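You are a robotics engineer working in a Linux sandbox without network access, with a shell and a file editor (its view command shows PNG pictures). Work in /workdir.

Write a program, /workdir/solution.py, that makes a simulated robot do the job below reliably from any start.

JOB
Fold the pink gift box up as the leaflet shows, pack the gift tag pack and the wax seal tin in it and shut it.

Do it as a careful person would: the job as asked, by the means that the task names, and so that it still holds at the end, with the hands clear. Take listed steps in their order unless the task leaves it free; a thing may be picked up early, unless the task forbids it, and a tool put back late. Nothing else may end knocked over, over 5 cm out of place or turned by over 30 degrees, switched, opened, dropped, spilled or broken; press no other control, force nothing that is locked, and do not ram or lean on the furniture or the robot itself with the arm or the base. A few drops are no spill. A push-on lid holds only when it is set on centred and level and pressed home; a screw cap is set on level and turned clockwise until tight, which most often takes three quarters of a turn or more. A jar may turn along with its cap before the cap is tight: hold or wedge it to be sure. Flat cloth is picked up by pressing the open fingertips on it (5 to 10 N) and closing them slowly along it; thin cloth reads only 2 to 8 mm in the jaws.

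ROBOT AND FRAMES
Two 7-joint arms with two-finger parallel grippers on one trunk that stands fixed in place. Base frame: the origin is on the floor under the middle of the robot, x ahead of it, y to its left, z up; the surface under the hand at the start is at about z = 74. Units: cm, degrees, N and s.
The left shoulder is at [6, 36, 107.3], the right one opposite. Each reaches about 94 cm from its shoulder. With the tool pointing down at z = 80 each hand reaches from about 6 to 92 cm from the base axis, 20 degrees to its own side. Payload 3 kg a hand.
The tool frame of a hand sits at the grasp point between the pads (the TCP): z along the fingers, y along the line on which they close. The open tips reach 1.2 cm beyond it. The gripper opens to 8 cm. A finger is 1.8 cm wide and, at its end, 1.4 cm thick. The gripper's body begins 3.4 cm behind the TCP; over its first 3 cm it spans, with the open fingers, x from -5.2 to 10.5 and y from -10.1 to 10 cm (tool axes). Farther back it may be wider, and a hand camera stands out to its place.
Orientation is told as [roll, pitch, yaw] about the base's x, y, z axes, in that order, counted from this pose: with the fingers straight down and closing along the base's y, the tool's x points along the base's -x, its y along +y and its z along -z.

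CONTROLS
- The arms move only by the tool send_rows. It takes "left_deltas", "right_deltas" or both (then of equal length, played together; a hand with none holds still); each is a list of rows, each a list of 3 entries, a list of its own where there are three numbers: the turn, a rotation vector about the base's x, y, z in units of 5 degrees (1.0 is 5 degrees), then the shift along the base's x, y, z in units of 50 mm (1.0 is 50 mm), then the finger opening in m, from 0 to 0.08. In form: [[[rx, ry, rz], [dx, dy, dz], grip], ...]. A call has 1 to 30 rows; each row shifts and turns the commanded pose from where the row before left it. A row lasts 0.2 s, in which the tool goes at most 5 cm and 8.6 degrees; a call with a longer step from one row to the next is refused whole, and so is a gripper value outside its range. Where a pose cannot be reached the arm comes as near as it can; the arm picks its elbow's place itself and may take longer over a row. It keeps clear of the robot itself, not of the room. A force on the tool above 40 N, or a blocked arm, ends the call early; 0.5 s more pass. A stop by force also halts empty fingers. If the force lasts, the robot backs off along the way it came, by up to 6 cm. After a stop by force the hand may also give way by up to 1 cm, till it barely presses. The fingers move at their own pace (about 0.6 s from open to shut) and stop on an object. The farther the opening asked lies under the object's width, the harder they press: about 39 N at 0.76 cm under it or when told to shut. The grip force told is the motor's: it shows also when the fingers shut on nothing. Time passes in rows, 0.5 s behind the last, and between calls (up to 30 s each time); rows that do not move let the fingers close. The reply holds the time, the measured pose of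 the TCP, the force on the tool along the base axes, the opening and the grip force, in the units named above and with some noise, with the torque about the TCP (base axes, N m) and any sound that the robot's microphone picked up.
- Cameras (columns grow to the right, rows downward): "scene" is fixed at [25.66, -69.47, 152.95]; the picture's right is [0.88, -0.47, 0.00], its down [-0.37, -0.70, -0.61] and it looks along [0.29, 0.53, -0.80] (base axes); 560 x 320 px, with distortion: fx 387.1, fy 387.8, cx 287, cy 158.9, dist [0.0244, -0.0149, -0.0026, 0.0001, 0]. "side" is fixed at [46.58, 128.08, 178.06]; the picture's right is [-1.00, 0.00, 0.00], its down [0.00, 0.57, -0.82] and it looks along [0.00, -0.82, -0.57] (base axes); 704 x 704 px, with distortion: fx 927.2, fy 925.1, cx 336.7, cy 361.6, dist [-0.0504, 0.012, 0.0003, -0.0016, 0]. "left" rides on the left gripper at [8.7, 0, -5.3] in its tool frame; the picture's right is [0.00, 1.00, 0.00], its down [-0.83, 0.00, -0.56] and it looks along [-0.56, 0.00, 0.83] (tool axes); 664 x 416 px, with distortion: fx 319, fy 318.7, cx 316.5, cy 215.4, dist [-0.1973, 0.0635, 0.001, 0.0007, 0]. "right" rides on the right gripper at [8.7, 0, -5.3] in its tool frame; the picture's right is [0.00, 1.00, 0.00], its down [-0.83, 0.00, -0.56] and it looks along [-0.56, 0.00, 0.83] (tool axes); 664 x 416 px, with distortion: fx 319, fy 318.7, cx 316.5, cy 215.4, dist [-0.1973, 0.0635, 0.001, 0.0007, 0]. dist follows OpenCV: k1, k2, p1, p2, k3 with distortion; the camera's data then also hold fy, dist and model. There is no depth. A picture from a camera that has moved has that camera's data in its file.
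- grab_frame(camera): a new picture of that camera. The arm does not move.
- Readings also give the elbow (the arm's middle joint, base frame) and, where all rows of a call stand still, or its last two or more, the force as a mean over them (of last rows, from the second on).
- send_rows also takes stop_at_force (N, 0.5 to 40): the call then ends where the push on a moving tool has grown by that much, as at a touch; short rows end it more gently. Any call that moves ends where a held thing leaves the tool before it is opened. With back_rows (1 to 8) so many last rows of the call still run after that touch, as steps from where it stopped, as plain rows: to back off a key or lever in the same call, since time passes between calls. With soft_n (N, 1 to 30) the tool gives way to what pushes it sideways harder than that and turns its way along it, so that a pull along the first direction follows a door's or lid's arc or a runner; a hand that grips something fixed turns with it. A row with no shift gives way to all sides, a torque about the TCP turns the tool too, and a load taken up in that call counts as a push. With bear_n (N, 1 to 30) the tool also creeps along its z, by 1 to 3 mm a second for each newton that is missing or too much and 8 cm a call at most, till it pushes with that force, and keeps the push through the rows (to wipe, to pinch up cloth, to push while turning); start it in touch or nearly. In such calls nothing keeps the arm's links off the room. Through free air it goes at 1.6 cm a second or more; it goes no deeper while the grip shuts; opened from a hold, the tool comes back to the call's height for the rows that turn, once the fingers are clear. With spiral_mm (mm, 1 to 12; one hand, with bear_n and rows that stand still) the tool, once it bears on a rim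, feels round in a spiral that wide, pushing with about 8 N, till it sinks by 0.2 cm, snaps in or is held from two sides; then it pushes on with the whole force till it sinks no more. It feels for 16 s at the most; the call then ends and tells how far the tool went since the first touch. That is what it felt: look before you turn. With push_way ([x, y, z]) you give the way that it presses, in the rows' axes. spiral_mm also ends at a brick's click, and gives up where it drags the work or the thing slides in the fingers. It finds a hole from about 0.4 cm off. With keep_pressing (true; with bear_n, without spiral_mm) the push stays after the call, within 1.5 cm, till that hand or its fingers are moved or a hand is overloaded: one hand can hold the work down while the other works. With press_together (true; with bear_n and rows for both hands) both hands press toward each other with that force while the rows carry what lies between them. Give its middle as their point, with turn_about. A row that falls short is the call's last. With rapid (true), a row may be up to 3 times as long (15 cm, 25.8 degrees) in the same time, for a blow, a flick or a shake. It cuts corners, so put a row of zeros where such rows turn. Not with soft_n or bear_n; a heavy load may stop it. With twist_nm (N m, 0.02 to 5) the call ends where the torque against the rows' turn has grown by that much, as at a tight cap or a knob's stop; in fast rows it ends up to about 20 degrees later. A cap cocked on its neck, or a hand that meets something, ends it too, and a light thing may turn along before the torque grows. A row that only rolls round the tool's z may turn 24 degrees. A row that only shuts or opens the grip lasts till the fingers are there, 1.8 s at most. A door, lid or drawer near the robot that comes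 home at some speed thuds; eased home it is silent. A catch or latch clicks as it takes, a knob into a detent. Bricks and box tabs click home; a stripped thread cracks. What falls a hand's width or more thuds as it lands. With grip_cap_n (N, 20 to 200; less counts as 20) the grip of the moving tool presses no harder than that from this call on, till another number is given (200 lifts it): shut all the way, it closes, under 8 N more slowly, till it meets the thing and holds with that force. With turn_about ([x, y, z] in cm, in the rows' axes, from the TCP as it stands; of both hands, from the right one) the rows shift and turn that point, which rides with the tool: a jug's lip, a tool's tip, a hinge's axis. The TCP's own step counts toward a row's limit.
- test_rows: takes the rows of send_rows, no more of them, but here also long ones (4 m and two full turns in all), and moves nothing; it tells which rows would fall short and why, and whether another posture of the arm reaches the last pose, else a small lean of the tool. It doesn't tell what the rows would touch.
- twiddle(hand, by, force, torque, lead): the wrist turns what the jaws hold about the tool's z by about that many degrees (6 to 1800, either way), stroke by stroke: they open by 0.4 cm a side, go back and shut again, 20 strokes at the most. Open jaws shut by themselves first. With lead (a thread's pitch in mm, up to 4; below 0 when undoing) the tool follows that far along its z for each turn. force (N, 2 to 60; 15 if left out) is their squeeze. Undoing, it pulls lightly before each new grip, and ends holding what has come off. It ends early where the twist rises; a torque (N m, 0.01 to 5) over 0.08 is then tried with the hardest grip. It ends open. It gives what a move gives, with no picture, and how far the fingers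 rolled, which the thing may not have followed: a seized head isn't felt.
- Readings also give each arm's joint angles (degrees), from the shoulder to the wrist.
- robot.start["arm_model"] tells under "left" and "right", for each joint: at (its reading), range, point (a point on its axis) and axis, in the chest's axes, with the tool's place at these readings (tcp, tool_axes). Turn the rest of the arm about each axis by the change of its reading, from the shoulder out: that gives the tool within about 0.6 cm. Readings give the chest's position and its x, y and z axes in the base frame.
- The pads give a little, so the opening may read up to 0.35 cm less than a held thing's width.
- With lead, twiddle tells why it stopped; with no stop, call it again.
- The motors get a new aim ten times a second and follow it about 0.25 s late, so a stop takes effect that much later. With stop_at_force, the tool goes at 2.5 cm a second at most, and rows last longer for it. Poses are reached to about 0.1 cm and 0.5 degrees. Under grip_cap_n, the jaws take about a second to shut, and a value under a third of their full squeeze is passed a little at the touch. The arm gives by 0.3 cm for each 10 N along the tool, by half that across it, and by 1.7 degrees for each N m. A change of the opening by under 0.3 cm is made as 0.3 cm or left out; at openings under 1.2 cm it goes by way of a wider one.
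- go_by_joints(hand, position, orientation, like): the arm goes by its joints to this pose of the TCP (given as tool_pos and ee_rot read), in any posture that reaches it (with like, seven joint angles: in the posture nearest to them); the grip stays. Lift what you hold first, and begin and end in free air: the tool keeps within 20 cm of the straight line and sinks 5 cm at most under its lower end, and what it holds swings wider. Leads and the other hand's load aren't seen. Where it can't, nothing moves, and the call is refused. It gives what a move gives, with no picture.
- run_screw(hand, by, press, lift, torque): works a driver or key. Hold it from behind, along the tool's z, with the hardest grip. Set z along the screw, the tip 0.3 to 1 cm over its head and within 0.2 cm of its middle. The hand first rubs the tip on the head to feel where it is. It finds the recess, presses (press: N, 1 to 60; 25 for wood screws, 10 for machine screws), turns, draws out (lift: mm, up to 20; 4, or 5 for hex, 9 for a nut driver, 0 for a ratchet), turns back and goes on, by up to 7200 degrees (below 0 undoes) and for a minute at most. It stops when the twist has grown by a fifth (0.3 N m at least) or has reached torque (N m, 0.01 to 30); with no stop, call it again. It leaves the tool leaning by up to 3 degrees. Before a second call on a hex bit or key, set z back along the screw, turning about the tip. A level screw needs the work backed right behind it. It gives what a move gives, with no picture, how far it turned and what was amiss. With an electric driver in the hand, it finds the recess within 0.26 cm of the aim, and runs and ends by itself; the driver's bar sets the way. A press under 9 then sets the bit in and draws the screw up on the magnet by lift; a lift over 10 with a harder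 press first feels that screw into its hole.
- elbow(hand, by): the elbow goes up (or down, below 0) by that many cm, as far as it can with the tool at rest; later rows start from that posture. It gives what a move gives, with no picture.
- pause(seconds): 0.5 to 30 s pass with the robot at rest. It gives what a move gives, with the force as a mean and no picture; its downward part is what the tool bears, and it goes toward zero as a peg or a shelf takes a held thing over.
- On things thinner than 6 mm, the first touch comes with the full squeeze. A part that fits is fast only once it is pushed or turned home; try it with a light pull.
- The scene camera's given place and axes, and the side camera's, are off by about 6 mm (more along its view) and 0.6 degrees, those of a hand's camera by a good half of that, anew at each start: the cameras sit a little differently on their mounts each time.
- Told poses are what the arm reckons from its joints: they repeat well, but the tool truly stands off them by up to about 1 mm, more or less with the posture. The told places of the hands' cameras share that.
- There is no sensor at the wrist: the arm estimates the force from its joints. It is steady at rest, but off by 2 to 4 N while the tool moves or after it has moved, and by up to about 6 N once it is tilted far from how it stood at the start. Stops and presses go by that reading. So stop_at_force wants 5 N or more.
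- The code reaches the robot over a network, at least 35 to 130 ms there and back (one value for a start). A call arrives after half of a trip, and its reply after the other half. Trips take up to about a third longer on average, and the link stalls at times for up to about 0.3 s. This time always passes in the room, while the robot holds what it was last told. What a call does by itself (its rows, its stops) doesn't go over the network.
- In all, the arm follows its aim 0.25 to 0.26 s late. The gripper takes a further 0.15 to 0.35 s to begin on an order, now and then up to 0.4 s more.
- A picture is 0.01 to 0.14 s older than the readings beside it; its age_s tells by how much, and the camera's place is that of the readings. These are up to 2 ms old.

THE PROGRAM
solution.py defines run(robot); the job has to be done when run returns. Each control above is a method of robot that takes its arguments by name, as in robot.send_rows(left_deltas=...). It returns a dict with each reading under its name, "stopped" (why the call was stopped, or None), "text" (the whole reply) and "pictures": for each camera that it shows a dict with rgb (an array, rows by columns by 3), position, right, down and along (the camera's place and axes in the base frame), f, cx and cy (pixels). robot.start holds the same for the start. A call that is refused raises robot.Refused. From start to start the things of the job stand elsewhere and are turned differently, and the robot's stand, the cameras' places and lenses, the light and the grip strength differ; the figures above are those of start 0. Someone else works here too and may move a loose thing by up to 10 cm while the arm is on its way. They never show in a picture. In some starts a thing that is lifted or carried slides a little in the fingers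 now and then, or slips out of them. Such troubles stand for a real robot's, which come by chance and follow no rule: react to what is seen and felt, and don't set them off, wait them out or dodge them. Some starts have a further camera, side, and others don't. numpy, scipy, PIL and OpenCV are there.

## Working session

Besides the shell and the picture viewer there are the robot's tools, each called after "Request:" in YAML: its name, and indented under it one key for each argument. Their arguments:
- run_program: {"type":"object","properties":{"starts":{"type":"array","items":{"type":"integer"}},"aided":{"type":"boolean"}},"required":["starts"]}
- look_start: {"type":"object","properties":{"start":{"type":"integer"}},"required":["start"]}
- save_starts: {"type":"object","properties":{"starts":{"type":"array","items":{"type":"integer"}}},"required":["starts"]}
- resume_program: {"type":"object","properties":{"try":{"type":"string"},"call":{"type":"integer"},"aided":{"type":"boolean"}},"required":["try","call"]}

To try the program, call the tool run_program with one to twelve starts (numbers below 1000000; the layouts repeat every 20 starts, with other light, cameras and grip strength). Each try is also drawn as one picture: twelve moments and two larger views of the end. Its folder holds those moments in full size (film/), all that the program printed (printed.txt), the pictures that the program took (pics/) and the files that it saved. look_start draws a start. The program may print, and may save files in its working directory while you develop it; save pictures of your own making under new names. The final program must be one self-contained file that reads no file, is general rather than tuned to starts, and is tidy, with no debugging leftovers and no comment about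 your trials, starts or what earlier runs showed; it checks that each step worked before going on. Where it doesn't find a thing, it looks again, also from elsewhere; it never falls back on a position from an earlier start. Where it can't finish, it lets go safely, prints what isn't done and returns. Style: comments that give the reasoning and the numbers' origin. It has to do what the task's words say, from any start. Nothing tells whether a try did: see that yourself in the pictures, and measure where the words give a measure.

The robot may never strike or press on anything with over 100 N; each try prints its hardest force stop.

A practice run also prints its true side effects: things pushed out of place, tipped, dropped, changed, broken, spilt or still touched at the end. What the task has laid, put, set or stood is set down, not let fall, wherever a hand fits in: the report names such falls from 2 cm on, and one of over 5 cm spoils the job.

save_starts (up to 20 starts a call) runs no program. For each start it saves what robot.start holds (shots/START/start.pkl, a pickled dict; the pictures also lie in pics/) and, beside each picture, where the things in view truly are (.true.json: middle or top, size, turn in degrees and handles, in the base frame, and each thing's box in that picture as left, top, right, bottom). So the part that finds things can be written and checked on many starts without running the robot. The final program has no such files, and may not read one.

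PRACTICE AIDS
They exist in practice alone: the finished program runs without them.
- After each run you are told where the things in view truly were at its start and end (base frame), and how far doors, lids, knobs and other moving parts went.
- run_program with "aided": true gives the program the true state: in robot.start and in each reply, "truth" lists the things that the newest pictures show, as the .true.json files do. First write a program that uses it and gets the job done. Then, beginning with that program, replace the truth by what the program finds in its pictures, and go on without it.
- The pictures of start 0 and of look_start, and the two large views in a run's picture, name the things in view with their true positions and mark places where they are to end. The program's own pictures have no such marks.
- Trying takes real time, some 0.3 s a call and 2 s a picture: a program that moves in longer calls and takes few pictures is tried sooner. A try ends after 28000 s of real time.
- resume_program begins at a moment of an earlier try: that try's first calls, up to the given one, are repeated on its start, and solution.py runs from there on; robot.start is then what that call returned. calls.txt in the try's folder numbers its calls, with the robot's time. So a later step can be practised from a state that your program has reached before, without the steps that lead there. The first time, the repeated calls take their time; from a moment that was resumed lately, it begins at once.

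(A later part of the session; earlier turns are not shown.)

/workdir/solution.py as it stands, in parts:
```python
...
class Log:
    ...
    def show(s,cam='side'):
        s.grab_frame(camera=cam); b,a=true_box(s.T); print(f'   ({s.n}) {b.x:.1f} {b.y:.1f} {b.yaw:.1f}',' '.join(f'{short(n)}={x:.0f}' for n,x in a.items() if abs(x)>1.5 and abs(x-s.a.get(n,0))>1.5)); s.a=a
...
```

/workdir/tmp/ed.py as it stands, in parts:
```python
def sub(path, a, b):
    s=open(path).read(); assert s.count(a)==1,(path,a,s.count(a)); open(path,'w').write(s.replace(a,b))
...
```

```bash
cd /workdir && cat src/f_*.py
```

```text
# ------------------------------------------------------------------------------------------------------- the job

Item = namedtuple("Item", "name width length parking place yaw")
ITEM_HEIGHT, OVER_RIM = 1.7, RIM + 0.5
# In the box the pack lies across at the back and the tin before it, 1 cm clear of each other and of the flap's way.
ITEMS = (Item("gift tag pack", 5.2, 9.0, (42, 41), (0, -3.1), 0),
         Item("wax seal tin", 4.8, 4.8, (54, 39), (0, 2.9), -90))
SIDES = (1, -1)
# Joint angles for the two looking poses with the elbow swung out by about 40 degrees (worked out from the arm model).
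SURVEY_POSTURE, LOOK_POSTURE = [-60, 31, 88, 105, -18, 95, 35], [-82, 43, 101, 151, -54, 54, -30]
LOOKOUTS = (53.5, 47, 60)    # how far ahead the hands stand for a view from high up: first choice, then the others
STRIP, BACK_STRIP = ("front wall", "wall top", "inner wall"), ("back wall", "lid", "flap")
AGREES = 0.8    # a true fit has nine tenths of its outline on the card's, a false one at most three quarters


def both(name, angle):
    return {(name, s): angle for s in SIDES}


def side_up(s):
    """Folding a side over presses its ears on the flat panels, which bends them back a little."""
    return {("side", s): 85, ("front ear", s): -20, ("back ear", s): -18}


class Job:
    def __init__(self, robot):
        self.rig = Rig(robot)
        self.box, self.angles = None, dict.fromkeys(PANELS, 0.0)
        self.items, self.room, self.bench = {}, None, None
        self.mounts = {hand: np.zeros(6) for hand in HANDS}

    # Looking

    def view(self, hand):
        return View(self.rig.picture(hand), self.rig.measured(hand), self.mounts[hand])

    def overview(self, x=LOOKOUTS[0]):
        """Both cameras look down from 42 cm, and between them see all of the table that the work needs."""
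        rig = self.rig
        rig.rise(dict.fromkeys(HANDS, 12))
        rig.travel({hand: [Pose(vec(x, y, 110), turn("y", 24) @ DOWN, 8)] for hand, y in zip(HANDS, (20, -24))})
        rig.elbows_out(HANDS, SURVEY_POSTURE)
        return [self.view(hand) for hand in HANDS]

    def close_view(self):
        """From over the box's front, with the back hand out of sight behind the lid."""
        rig, box = self.rig, self.box
        poses = {FRONT: box.pose((0, 9, 18), TO_FRONT, 8), BACK: box.pose((0, -35, 16), TO_BACK)}
        rig.travel({hand: [Pose(vec(*rig.told[hand].pos[:2], max(rig.told[hand].pos[2], TABLE + 12))), pose]
                    for hand, pose in poses.items()})
        rig.elbows_out(HANDS, LOOK_POSTURE)
        return [self.view(FRONT)]

    def fit(self, views, expected):
        """Fits the box near its last place or, failing that, wherever it is."""
        fit = fit_box(views, self.box, self.angles, expected)
        elsewhere = seek_box(views, fit.angles) if fit.agreement < AGREES else None
        if elsewhere:
            fit = max(fit, fit_box(views, elsewhere, self.angles, expected), key=lambda fit: fit.agreement)
        return fit

    def survey(self, expected=None):
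        """Finds the box and the free room from high up."""
        for x, enough in zip(LOOKOUTS, (AGREES, 0.7, 0.5)):
            views = self.overview(x)
            fit = self.fit(views, expected or {})
            if fit.agreement > enough:
                self.box, self.angles = fit.box, fit.angles
                self.room = Room(views, self.box, self.angles)
                return views
        raise GiveUp("finding the box")

    def look(self, expected=None):
        """Finds the box and its angles from close by. If it is not where it was, it is sought and looked at anew."""
        for enough in AGREES, AGREES, 0.7, 0.6:
            views = self.close_view()
            fit = fit_box(views, self.box, self.angles, expected or {})
            moved = np.linalg.norm(fit.box.origin - self.box.origin) > 4 or abs(wrap(fit.box.yaw - self.box.yaw)) > 15
            if fit.agreement < enough:
                self.box = self.fit(self.overview(), expected or {}).box
                continue
            self.box = fit.box
            if not moved:
                self.angles = fit.angles
                return views
        raise GiveUp("finding the box")

    def look_from_side(self, views, hand, v, height, unsure):
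        """Adds a view across the box to those from its front. Only there do the lid's and the flap's angles show well."""
        self.rig.travel({hand: [self.box.pose((-6, v, height), DOWN, 8)]})
        self.box, self.angles, _ = fit_box([*views, self.view(hand)], self.box, self.angles, unsure)

    def calibrate(self):
        """The cameras sit some millimetres off their told places. Views of the flat blank from three sides show by
        how much, since that error turns with the hand and the blank does not."""
        rig, mounts = self.rig, list(self.mounts.values())
        for enough in 0.9, 0.8, 0.7:
            for mount in mounts:
                mount[:] = 0
            for x in LOOKOUTS:
                views = self.overview(x)
                self.box = seek_box(views, self.angles)
                if self.box:
                    break
            else:
                break
            over = vec(min(self.box.x, 50), max(self.box.y + 4, -10), TABLE + 21)    # within the left arm's reach
            rig.travel({BACK: [Pose(vec(48, -50, 108), DOWN)]})
            for yaw, aside in (0, (-5, 0, 0)), (-90, (0, 8, 0)), (-165, (4, 2, 0)):
                rig.travel({FRONT: [Pose(over + aside, turn("z", yaw) @ DOWN)]})
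                views.append(self.view(FRONT))
            rig.travel({FRONT: [Pose(vec(48, 20, 100), TO_FRONT)]})
            fit = fine_fit(views, self.box, self.angles, mounts=mounts)
            if fit.agreement > enough:
                self.box, self.room = fit.box, Room(views[:2], fit.box, self.angles)
                return views[:2]
        raise GiveUp("finding the flat blank")

    # Trying

    def back_off(self):
        """Lets go of the card, if a hand has it, and takes both hands up."""
        rig = self.rig
        for hand in HANDS:
            for _ in range(3):
                try:
                    rig.resync(hand)
                    if rig.told[hand].grip < 3 and rig.measured(hand).grip > 0.1:
                        rig.grip(hand, min(8, rig.measured(hand).grip + 2.5))
                    rig.rise({hand: 12})
                    break
                except Hitch:
                    continue

    def attempt(self, what, action):
        try:
            action()
            return True
        except Hitch as hitch:
            print(f"{what}: {hitch}")
            self.back_off()
            return False

    def insist(self, what, action):
        if not any(self.attempt(what, action) for _ in range(3)):
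            raise GiveUp(what)

    def step(self, what, act, look, done, tries=4):
        """Does a step and looks at the result, until it is seen to be done."""
        for _ in range(tries):
            self.attempt(what, act)
            self.insist(what, look)
            if done():
                return
        raise GiveUp(what)

    def standing(self, *names, least):
        return all(self.angles[name] >= least for name in names)

    def near(self, goal):
        return np.linalg.norm(self.box.origin - goal.origin) < 2.5 and abs(wrap(self.box.yaw - goal.yaw)) < 6

    # The loose things

    def spot(self, item, views):
        """Finds an item in these views, else from 35 cm over where it was last seen, else from high up."""
        def looks():
            yield views
            if item in self.items:
                self.rig.rise({FRONT: 24})
                self.rig.travel({FRONT: [Pose(self.items[item].world((0, 0, 28)) + (0, 6, 0), TO_FRONT, 8)]})
                yield [self.view(FRONT)]
            yield from map(self.overview, LOOKOUTS)

        best = Match(None, 0.0)
        for pictures in looks():
            best = max(best, find_item(item, pictures), key=lambda match: match.score)
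            if best.score > 0.7:
                break
        if best.score < 0.5:
            raise GiveUp(f"finding the {item.name}")
        self.items[item] = best.place

    def hover_over(self, item):
        """Looks at an item from just over it, last thing before the grasp, since it may have been moved."""
        rig = self.rig
        for _ in range(5):
            above = self.items[item].world((0, 0, 11))
            rig.rise({FRONT: 9})
            rig.travel({FRONT: [Pose(above, self.grasp_turn(item), 8)]})
            self.spot(item, [self.view(FRONT)])
            if np.linalg.norm(self.items[item].world((0, 0, 11)) - rig.told[FRONT].pos) < 2.5:
                return self.items[item]
        raise Hitch(f"the {item.name} is not where it can be seen from close by")

    def grasp_turn(self, item):
        spot = self.items[item]
        if item.length > item.width:
            return turn("z", wrap(spot.yaw + 45, 180) - 45) @ DOWN
        return turn("z", -90 if self.in_box(spot, 2) else -45) @ DOWN

    def in_box(self, spot, margin=0.0):
        u, v, _ = self.box.local(spot.origin)
        return abs(u) < HALF_U + margin and abs(v) < HALF_V + margin

    def carry(self, item, route, floor):
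        """Picks an item up and takes it along `route` (x, y, the height of its underside, the hand's yaw) to set it
        down on a surface `floor` over the table. It is kept low, so that it falls little if it slips."""
        rig = self.rig
        spot = self.hover_over(item)
        base = CARD if self.in_box(spot) else 0
        grasp = TIP + 0.25                       # the fingertips 2.5 mm over what the item lies on
        rig.move(FRONT, Pose(spot.world((0, 0, base + 8)), self.grasp_turn(item), item.width + (1.2 if base else 2.6)),
                 Pose(spot.world((0, 0, base + grasp + 2.2))))
        if not rig.move(FRONT, Pose(spot.world((0, 0, base + grasp))), stop_at_force=12):
            raise Hitch(f"a finger met something on its way down to the {item.name}")
        rig.grip(FRONT, 0, grip_cap_n=25)
        try:
            if abs(rig.measured(FRONT).grip - item.width + 0.1) > 0.6:
                raise Hitch(f"the jaws do not hold the {item.name} across")
            path = [Pose(vec(x, y, TABLE + height + grasp), turn("z", yaw) @ DOWN) for x, y, height, yaw in route]
            lift = max(route[0][2], OVER_RIM if base else 0)
            rig.move(FRONT, Pose(spot.world((0, 0, lift + grasp))), *path,
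                     Pose(vec(*route[-1][:2], TABLE + floor + grasp + 2)), step=3, carrying=True)
        finally:
            if rig.measured(FRONT).grip > 2:
                with suppress(Hitch):
                    rig.move(FRONT, Pose(vec(*rig.told[FRONT].pos[:2], TABLE + floor + grasp)), stop_at_force=9)
                rig.grip(FRONT, min(8, rig.measured(FRONT).grip + 0.9))
            self.items[item] = Frame(*rig.told[FRONT].pos[:2])
            rig.rise({FRONT: 9})

    def park(self, item):
        """The items lie where the blank has to go, so they wait at the far left."""
        def look():
            self.rig.grip(FRONT, 8)
            self.spot(item, [self.view(FRONT)])

        parking = self.room.free_spot(vec(*item.parking), item.length / 2 + 2)
        self.step(f"setting the {item.name} aside", lambda: self.carry(item, [(*parking, 2.4, item.yaw / 2)], 0), look,
                  lambda: self.items[item].y > parking[1] - 4, tries=5)

    def pack(self, item):
        def act():
            box = self.box
            route = [(0, 15, 2.4), (0, 14, OVER_RIM), (*item.place, OVER_RIM)]
            if self.in_box(self.items[item], 3):
                route = route[-1:]
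            self.carry(item, [(*box.world((u, v, 0))[:2], height, box.yaw + item.yaw) for u, v, height in route], CARD)

        def done():
            return np.abs(self.box.local(self.items[item].origin)[:2] - item.place).max() < 1.2

        self.step(f"packing the {item.name}", act, lambda: self.spot(item, self.look()), done, tries=5)

    # The steps, in the leaflet's order

    def clear_table(self):
        def find_all():
            views = self.calibrate()
            for item in ITEMS:
                self.spot(item, views)

        self.insist("finding the things", find_all)
        for item in ITEMS:
            self.park(item)
        self.insist("finding the blank", self.survey)

    def fold_first_side(self):
        """The side nearer to the robot is folded where the blank lies, and is then the handle to move it by."""
        s = -1 if abs(self.box.yaw) < 90 else 1

        def act():
            yaw = wrap(self.box.yaw, 180)
            upright = Frame(self.box.x, self.box.y, yaw, mirrored=yaw < 0)
            fold_side(self.rig, upright, s if abs(wrap(self.box.yaw - yaw)) < 90 else -s, self.angles["side", s])

        self.step("folding the first side up", act, lambda: self.survey(side_up(s)),
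                  lambda: self.standing(("side", s), least=68))

    def place_blank(self):
        """The place of work is as far from the robot's body as leaves a hand 5 cm of room beyond the blank."""
        rig, s = self.rig, max(SIDES, key=lambda s: self.angles["side", s])
        beyond = GRID[self.room.taken & (GRID[..., 0] > 50) & (np.abs(GRID[..., 1]) < 30)][:, 0].min(initial=np.inf)
        self.bench = Frame(np.clip(beyond - 17.5, 42, 46), 3)

        def act():
            box = self.box
            hand_yaw, stroke = wrap(box.yaw, 180) + 90, []
            for frame in self.room.slide(box, self.angles, self.bench):
                if stroke and not -5 < hand_yaw + wrap(frame.yaw - box.yaw) < 190:
                    break    # the end of the wrist's range; the rest takes a new grip
                stroke.append(frame)
            rig.travel({FRONT: [Pose(vec(45, 38, 105), TO_FRONT)], BACK: [Pose(rig.told[BACK].pos, TO_BACK)]})
            on_wall = pinch_side(rig, box, BACK, s, 0, turn("z", hand_yaw - box.yaw) @ DOWN)
            rig.move(BACK, *map(on_wall, stroke), step=2)
            release(rig, BACK)
            rig.travel({BACK: [Pose(rig.told[BACK].pos + 8 * UP, TO_BACK)]})
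            self.box = stroke[-1]

        self.step("bringing the blank between the hands", act, self.survey, lambda: self.near(self.bench), tries=5)

    def fold_second_side(self):
        s = min(SIDES, key=lambda s: self.angles["side", s])
        self.step("folding the second side up", lambda: fold_side(self.rig, self.box, s, self.angles["side", s]),
                  lambda: self.look(side_up(s)), lambda: self.standing(("side", s), least=68))

    def fold_front_ears(self):
        rig, ears = self.rig, both("front ear", 89)

        def act():
            box = self.box
            for s in SIDES:
                if not self.standing(("front ear", s), least=30):
                    rig.travel({FRONT: [box.pose((8 * s, 12, 8), TO_FRONT, 4.5)]})
                    pinch_side(rig, box, BACK, s, -6.5, TO_BACK, 4)
                    fold_ear(rig, box, FRONT, s, 1)
                    release(rig, BACK)

        self.step("folding the front ears in", act, lambda: self.look(ears), lambda: self.standing(*ears, least=30))
        self.angles.update(ears)    # once inside the outline, an ear's angle no longer shows

    def fold_front_wall(self):
        def act():
            lift_front(self.rig, self.box, raised=self.angles["front wall"] + self.angles["wall top"] / 2 > 5)

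        self.step("folding the front wall up", act, lambda: self.look(dict(zip(STRIP, (47, 9, 8)))),
                  lambda: self.standing("front wall", least=35))

    def fold_inner_wall(self):
        def act():
            crease_inner_wall(self.rig, self.box, [self.angles[name] for name in STRIP])

        def done():
            return self.angles["front wall"] < 30 and sum(self.angles[name] for name in STRIP) > 60

        self.step("creasing the inner wall", act, lambda: self.look(dict(zip(STRIP, (16, 10, 53)))), done)

    def lock_inner_wall(self):
        """Unless its tabs hold, the front wall springs back to about 50 degrees."""
        def act():
            sprung = self.angles["front wall"] > 35 and sum(self.angles[name] for name in STRIP) > 130
            roll_front(self.rig, self.box, sprung)

        locked = dict(zip(STRIP, (89, 79, 100)))
        self.step("locking the inner wall", act, lambda: self.look(locked),
                  lambda: self.standing("front wall", least=80), tries=6)
        self.angles.update({**locked, **both("side", 89), **both("front ear", 89)})

    def fold_back_ears(self):
        rig, ears = self.rig, both("back ear", 89)

        def act():
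            box, rot = self.box, lean(-7, TO_FRONT)
            rig.travel({FRONT: [box.pose((0, 7.35, 8), rot, 0)], BACK: [box.pose((0, -13, 8), TO_BACK, 4.5)]})
            press(rig, box, FRONT, (0, 7.35, RIM), rot, 0, 20)
            for s in SIDES:
                if not self.standing(("back ear", s), least=30):
                    fold_ear(rig, box, BACK, s, -1)

        self.step("folding the back ears in", act, lambda: self.look(ears), lambda: self.standing(*ears, least=30))
        self.angles.update(ears)

    def move_box_along(self):
        """Brings the lid between the hands."""
        rig, goal = self.rig, Frame(self.bench.x + 1, 19)

        def act():
            on_wall = pinch_side(rig, self.box, FRONT, 1, 3, TO_FRONT)
            rig.move(FRONT, on_wall(goal), step=2)
            release(rig, FRONT)
            self.box = goal

        self.step("moving the box along", act, self.look, lambda: self.near(goal))

    def lid_slope(self):
        return self.angles["back wall"] + self.angles["lid"]

    def look_at_lid(self, *angles):
        return self.look(dict(zip(BACK_STRIP, angles)))

    def fold_back_wall(self):
        rig = self.rig

        def push():
            push_back_up(rig, self.box)
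            rig.wait(2.5)
            rig.move(BACK, behind_lid(self.box, 60, 12, 9.5), self.box.pose((0, -28, 9), lean(38, TO_BACK)))

        self.step("lifting the lid off the table", lambda: lift_back(rig, self.box, *map(self.angles.get, BACK_STRIP)),
                  lambda: self.look_at_lid(14, 20, 16), lambda: self.lid_slope() > 22)
        self.step("folding the back wall up", push, lambda: self.look_at_lid(38, 19, 28), lambda: self.lid_slope() > 44)

    def fold_wings_and_flap(self):
        """These creases need the table behind them, so the lid is laid back for them and then stood up again."""
        rig, wings = self.rig, both("wing", 93)

        def act():
            box = self.box
            rig.travel({BACK: [box.pose((9, -33, 8), TO_BACK, 0)]})
            hold_lid(rig, box, self.angles["back wall"], self.angles["lid"])
            for s in SIDES:
                if not self.standing(("wing", s), least=80):
                    wing, beside = Flap(box, (WING_U * s, -24.2), (s, 0), WING, TO_BACK), (9.5 * s, -27, 6.5)
                    rig.travel({BACK: [box.pose(beside, TO_BACK)]})
                    fold_over(rig, BACK, wing, self.angles["wing", s], 170)
                    rig.travel({BACK: [box.pose(beside, TO_BACK)]})
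            # The flap is bent less, so that it springs against the front wall from inside and holds the lid.
            if not self.standing("flap", least=48):
                fold_over(rig, BACK, lid_flap(rig, box), self.angles["flap"], 125, 15)
            rig.travel({BACK: [box.pose((4.7, -35, 8), DOWN)]})

        def look():
            strip = dict(zip(BACK_STRIP, (12, 12, FLAP_REST)))
            self.look_from_side(self.look({**wings, **strip}), BACK, -24, 22, strip)

        def swing(what, far, rest, done):
            self.step(what, lambda: swing_lid(rig, self.box, [self.angles[name] for name in BACK_STRIP], far, rest),
                      lambda: self.look_at_lid(*rest), done)

        swing("laying the lid back", (0, 24, 24), (10, 19, 28), lambda: self.lid_slope() < 42)
        self.angles["flap"] = 28    # as the hands have left it, whatever the view from the front made of it
        self.step("folding the lid's wings and flap in", act, look,
                  lambda: self.standing(*wings, least=80) and self.standing("flap", least=48))
        swing("standing the lid up again", (78, 22, 42), (26, 16, FLAP_REST), lambda: self.lid_slope() > 30)

    def pack_items(self):
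        for item in ITEMS:
            self.pack(item)

    def shut_box(self):
        rig, level = self.rig, {"back wall": 87, "lid": 93}

        def act():
            box = self.box
            if self.lid_slope() < 168:
                shut_lid(rig, box)
            else:
                rig.travel({FRONT: [box.pose((0, 16, 12), TO_FRONT)]})
                rig.travel({BACK: [behind_lid(box, 90, 60, 10.7, 10)]})
            press_lid(rig, box)

        def look():
            views = self.look(level)
            if self.lid_slope() > 160:
                self.look_from_side(views, FRONT, 0, 13, {"lid": level["lid"]})

        self.step("shutting the lid", act, look, lambda: self.lid_slope() > 178)

    STEPS = (clear_table, fold_first_side, place_blank, fold_second_side, fold_front_ears, fold_front_wall,
             fold_inner_wall, lock_inner_wall, fold_back_ears, move_box_along, fold_back_wall, fold_wings_and_flap,
             pack_items, shut_box)


def run(robot):
    job, to_do = Job(robot), list(Job.STEPS)
    try:
        while to_do:
            to_do[0](job)
            del to_do[0]
        print("The box is folded, packed and shut.")
    except (GiveUp, robot.Refused) as trouble:
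        print(f"Stopped at: {trouble}. Not done:", ", ".join(step.__name__.replace("_", " ") for step in to_do))
    job.back_off()
```

```bash
cd /workdir && cat src/z_dbg.py mk.sh; ls; cat tmp/ed.py
```

```text
import pickle
np.set_printoptions(precision=2, suppress=True)
NAMES={'left side':('side',1),'right side':('side',-1),'left front ear':('front ear',1),'right front ear':('front ear',-1),'left back ear':('back ear',1),'right back ear':('back ear',-1),'left lid wing':('wing',1),'right lid wing':('wing',-1),'lid flap':'flap','front wall':'front wall','wall top':'wall top','inner wall':'inner wall','back wall':'back wall','lid':'lid'}
def short(n): return (''.join(w[0] for w in n[0].split())+'+-'[n[1]<0]) if isinstance(n,tuple) else {'lid':'LID','flap':'FL'}.get(n,''.join(w[0] for w in n.split()).upper())
class Log:
    def __init__(s,robot): s._r=robot; s.start=robot.start; s.Refused=robot.Refused; s.n=OFFSET; s.t=0; s.T={}; s.f=open('joints.txt','w'); s.note(robot.start); s.pics=0
    def note(s,r): s.T.update({t['name'].replace('pink gift box ',''):t for t in r.get('truth',[])})
    def show(s,cam='side'):
        s.grab_frame(camera=cam); b,a=true_box(s.T); print(f'   ({s.n}) {b.x:.1f} {b.y:.1f} {b.yaw:.1f}',' '.join(f'{short(n)}={x:.0f}' for n,x in a.items() if abs(x)>1.5 and abs(x-s.a.get(n,0))>1.5)); s.a=a
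    a={}
    def __getattr__(s,k):
        f=getattr(s._r,k)
        def g(**kw):
            r=f(**kw); s.n+=1; s.t=r.get('time_s',s.t)
            if k=='grab_frame':
                s.note(r); pickle.dump((r['pictures'][kw['camera']],kw['camera'],dict(s.T)),open(f'v{s.n:03d}.pkl','wb'))
            elif 'left_joint angles' in r:
                jl,jr=r['left_joint angles'],r['right_joint angles']
                s.f.write(f"{s.n} {r['time_s']} {jl} {jr} {gap(jl,jr,r['left_opening'],r['right_opening'])} P {r['left_tool_pos']} {r['right_tool_pos']} F {r['left_contact_force']} {r['right_contact_force']} op {r['left_opening']} {r['right_opening']} {r['stopped'] or ''}\n"); s.f.flush()
                odd=[l[:10]+l[-75:] if len(l)>85 else l for l in r.get('text','').split('\n') if l.startswith('heard') or 'reach' in l or 'short' in l]
                if odd: print('  ',s.n,*odd)
                if TRACE[0]<=s.n<=TRACE[1]: s.show()
            return r
        return g
def true_box(T):
    b=T['pink gift box']; yaw=b['yaw']-180
    ax=[np.degrees(np.arctan2(*(np.array(T[k]['axis'][:2])[::-1]))) for k in ('back wall','front wall','left side','right side') if k in T]
    d=[x for x in [(a-yaw+45)%90-45 for a in ax] if abs(x)<1.2]
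    if d: yaw+=np.mean(d)
    return Frame(b['centre'][0],b['centre'][1],wrap(yaw)),{n:T[k]['now'] if k in T else 0 for k,n in NAMES.items()}
def true_item(T,item):
    t=T.get(item.name); return t and Frame(*t['centre'][:2],t['yaw']+90)
class Watched(Job):
    def tell(self,tag,names,q=None):
        R=self.rig.robot; b=self.box; out=f'[{R.n}|{R.t:.0f}]{tag} {b.x:.1f} {b.y:.1f} {b.yaw:.1f} q{LASTQ[0]:.2f}'
        if 'pink gift box' in R.T:
            tb,ta=true_box(R.T); e=tb.local(b.origin); out+=f' err {e[0]:.2f} {e[1]:.2f} {wrap(b.yaw-tb.yaw):.1f} '+' '.join(f'{short(n)}={self.angles[n]:.0f}/{ta[n]:.0f}' for n in names or [])
        else: out+=' '+' '.join(f'{short(n)}={self.angles[n]:.0f}' for n in names or [])
        print(out)
    def look(self,expected=None): v=super().look(expected); self.tell('',expected); return v
    def look_from_side(self,*a): super().look_from_side(*a); self.tell('side',a[-1])
    def survey(self,expected=None): v=super().survey(expected); self.tell('S',expected); return v
    def calibrate(self):
        v=super().calibrate(); self.tell('C',[]); print('   mounts',*[np.r_[m[:3],np.degrees(m[3:])] for m in self.mounts.values()]); return v
    def spot(self,item,views):
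        super().spot(item,views); f=self.items[item]; t=true_item(self.rig.robot.T,item)
        print(f'   {self.rig.robot.n} {item.name.split()[-1]} {f.x:.1f} {f.y:.1f} {f.yaw:.0f} s{LASTQ[1]:.2f}', f'err {f.x-t.x:.1f} {f.y-t.y:.1f}' if t else '')
LASTQ=[0,0]
_find_item=find_item
def find_item(*a): m=_find_item(*a); LASTQ[1]=m.score; return m
_fit_box,_fine_fit=fit_box,fine_fit
def fit_box(*a,**k): f=_fit_box(*a,**k); LASTQ[0]=f.agreement; return f
def fine_fit(*a,**k): f=_fine_fit(*a,**k); LASTQ[0]=f.agreement; return f
TRACE=(0,-1); OFFSET=0; FIRST=0; LAST=99; STATE=None; RELOOK=False
def fr(f): return f and [round(float(x),3) for x in (f.x,f.y,f.yaw)]
def state(job): return dict(box=fr(job.box),bench=fr(job.bench),angles={k:round(float(a),1) for k,a in job.angles.items()},mounts={h:m.round(5).tolist() for h,m in job.mounts.items()},items=[fr(job.items.get(i)) for i in ITEMS],grips={h:float(p.grip) for h,p in job.rig.told.items()})
def setup(job):
    if not STATE: return
    job.box=Frame(*STATE['box']); job.bench=STATE['bench'] and Frame(*STATE['bench']); job.angles=STATE['angles']
    for h,m in STATE['mounts'].items(): job.mounts[h][:]=m
    job.items={i:Frame(*f) for i,f in zip(ITEMS,STATE['items']) if f}
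    if FIRST<=2: job.survey()
    elif RELOOK: job.look()
def run(robot):
    job=Watched(Log(robot)); setup(job); f=open('states.txt','w')
    try:
        for k,s in enumerate(Job.STEPS):
            if FIRST<=k<=LAST: f.write(f'{k} {job.rig.robot.n} {state(job)}\n'); f.flush(); print('==',k,s.__name__); s(job)
        print('DONE',job.angles['back wall'],job.angles['lid'])
    except (GiveUp,Hitch) as e: print('GAVE UP',e)
cat src/[a-f]_*.py kin.py src/z_dbg.py "$@" > solution.py
e.py
fake.py
fk.sh
jl.py
kin.py
lib0.py
lib1.py
lib2.py
mk.sh
mont.py
old
pics
rs.py
rs.sh
runs
shots
solution.py
src
start0
tmp
vis.py
vt.py
def sub(path, a, b):
    s=open(path).read(); assert s.count(a)==1,(path,a,s.count(a)); open(path,'w').write(s.replace(a,b))
def cut(path, a, b, new):
    s=open(path).read(); i=s.index(a); j=s.index(b,i); open(path,'w').write(s[:i]+new+s[j:])
D,F,C,A,B='src/d_fold.py','src/f_main.py','src/c_vision.py','src/a_rig.py','src/b_model.py'
```

```bash
cd /workdir && python - <<'E'
exec(open('tmp/ed.py').read())
sub(F,'''"""Adds a view across the box to those from its front. Only there do the lid's and the flap's angles show well."""''','''"""Adds a view across the box to those from its front, where the lid's and the flap's angles hardly show."""''')
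E
awk 'length>120 {print FILENAME": "FNR}' src/[a-f]_*.py; sh mk.sh; python -c "import ast;ast.parse(open('solution.py').read())"
```

```text
(no output)
```

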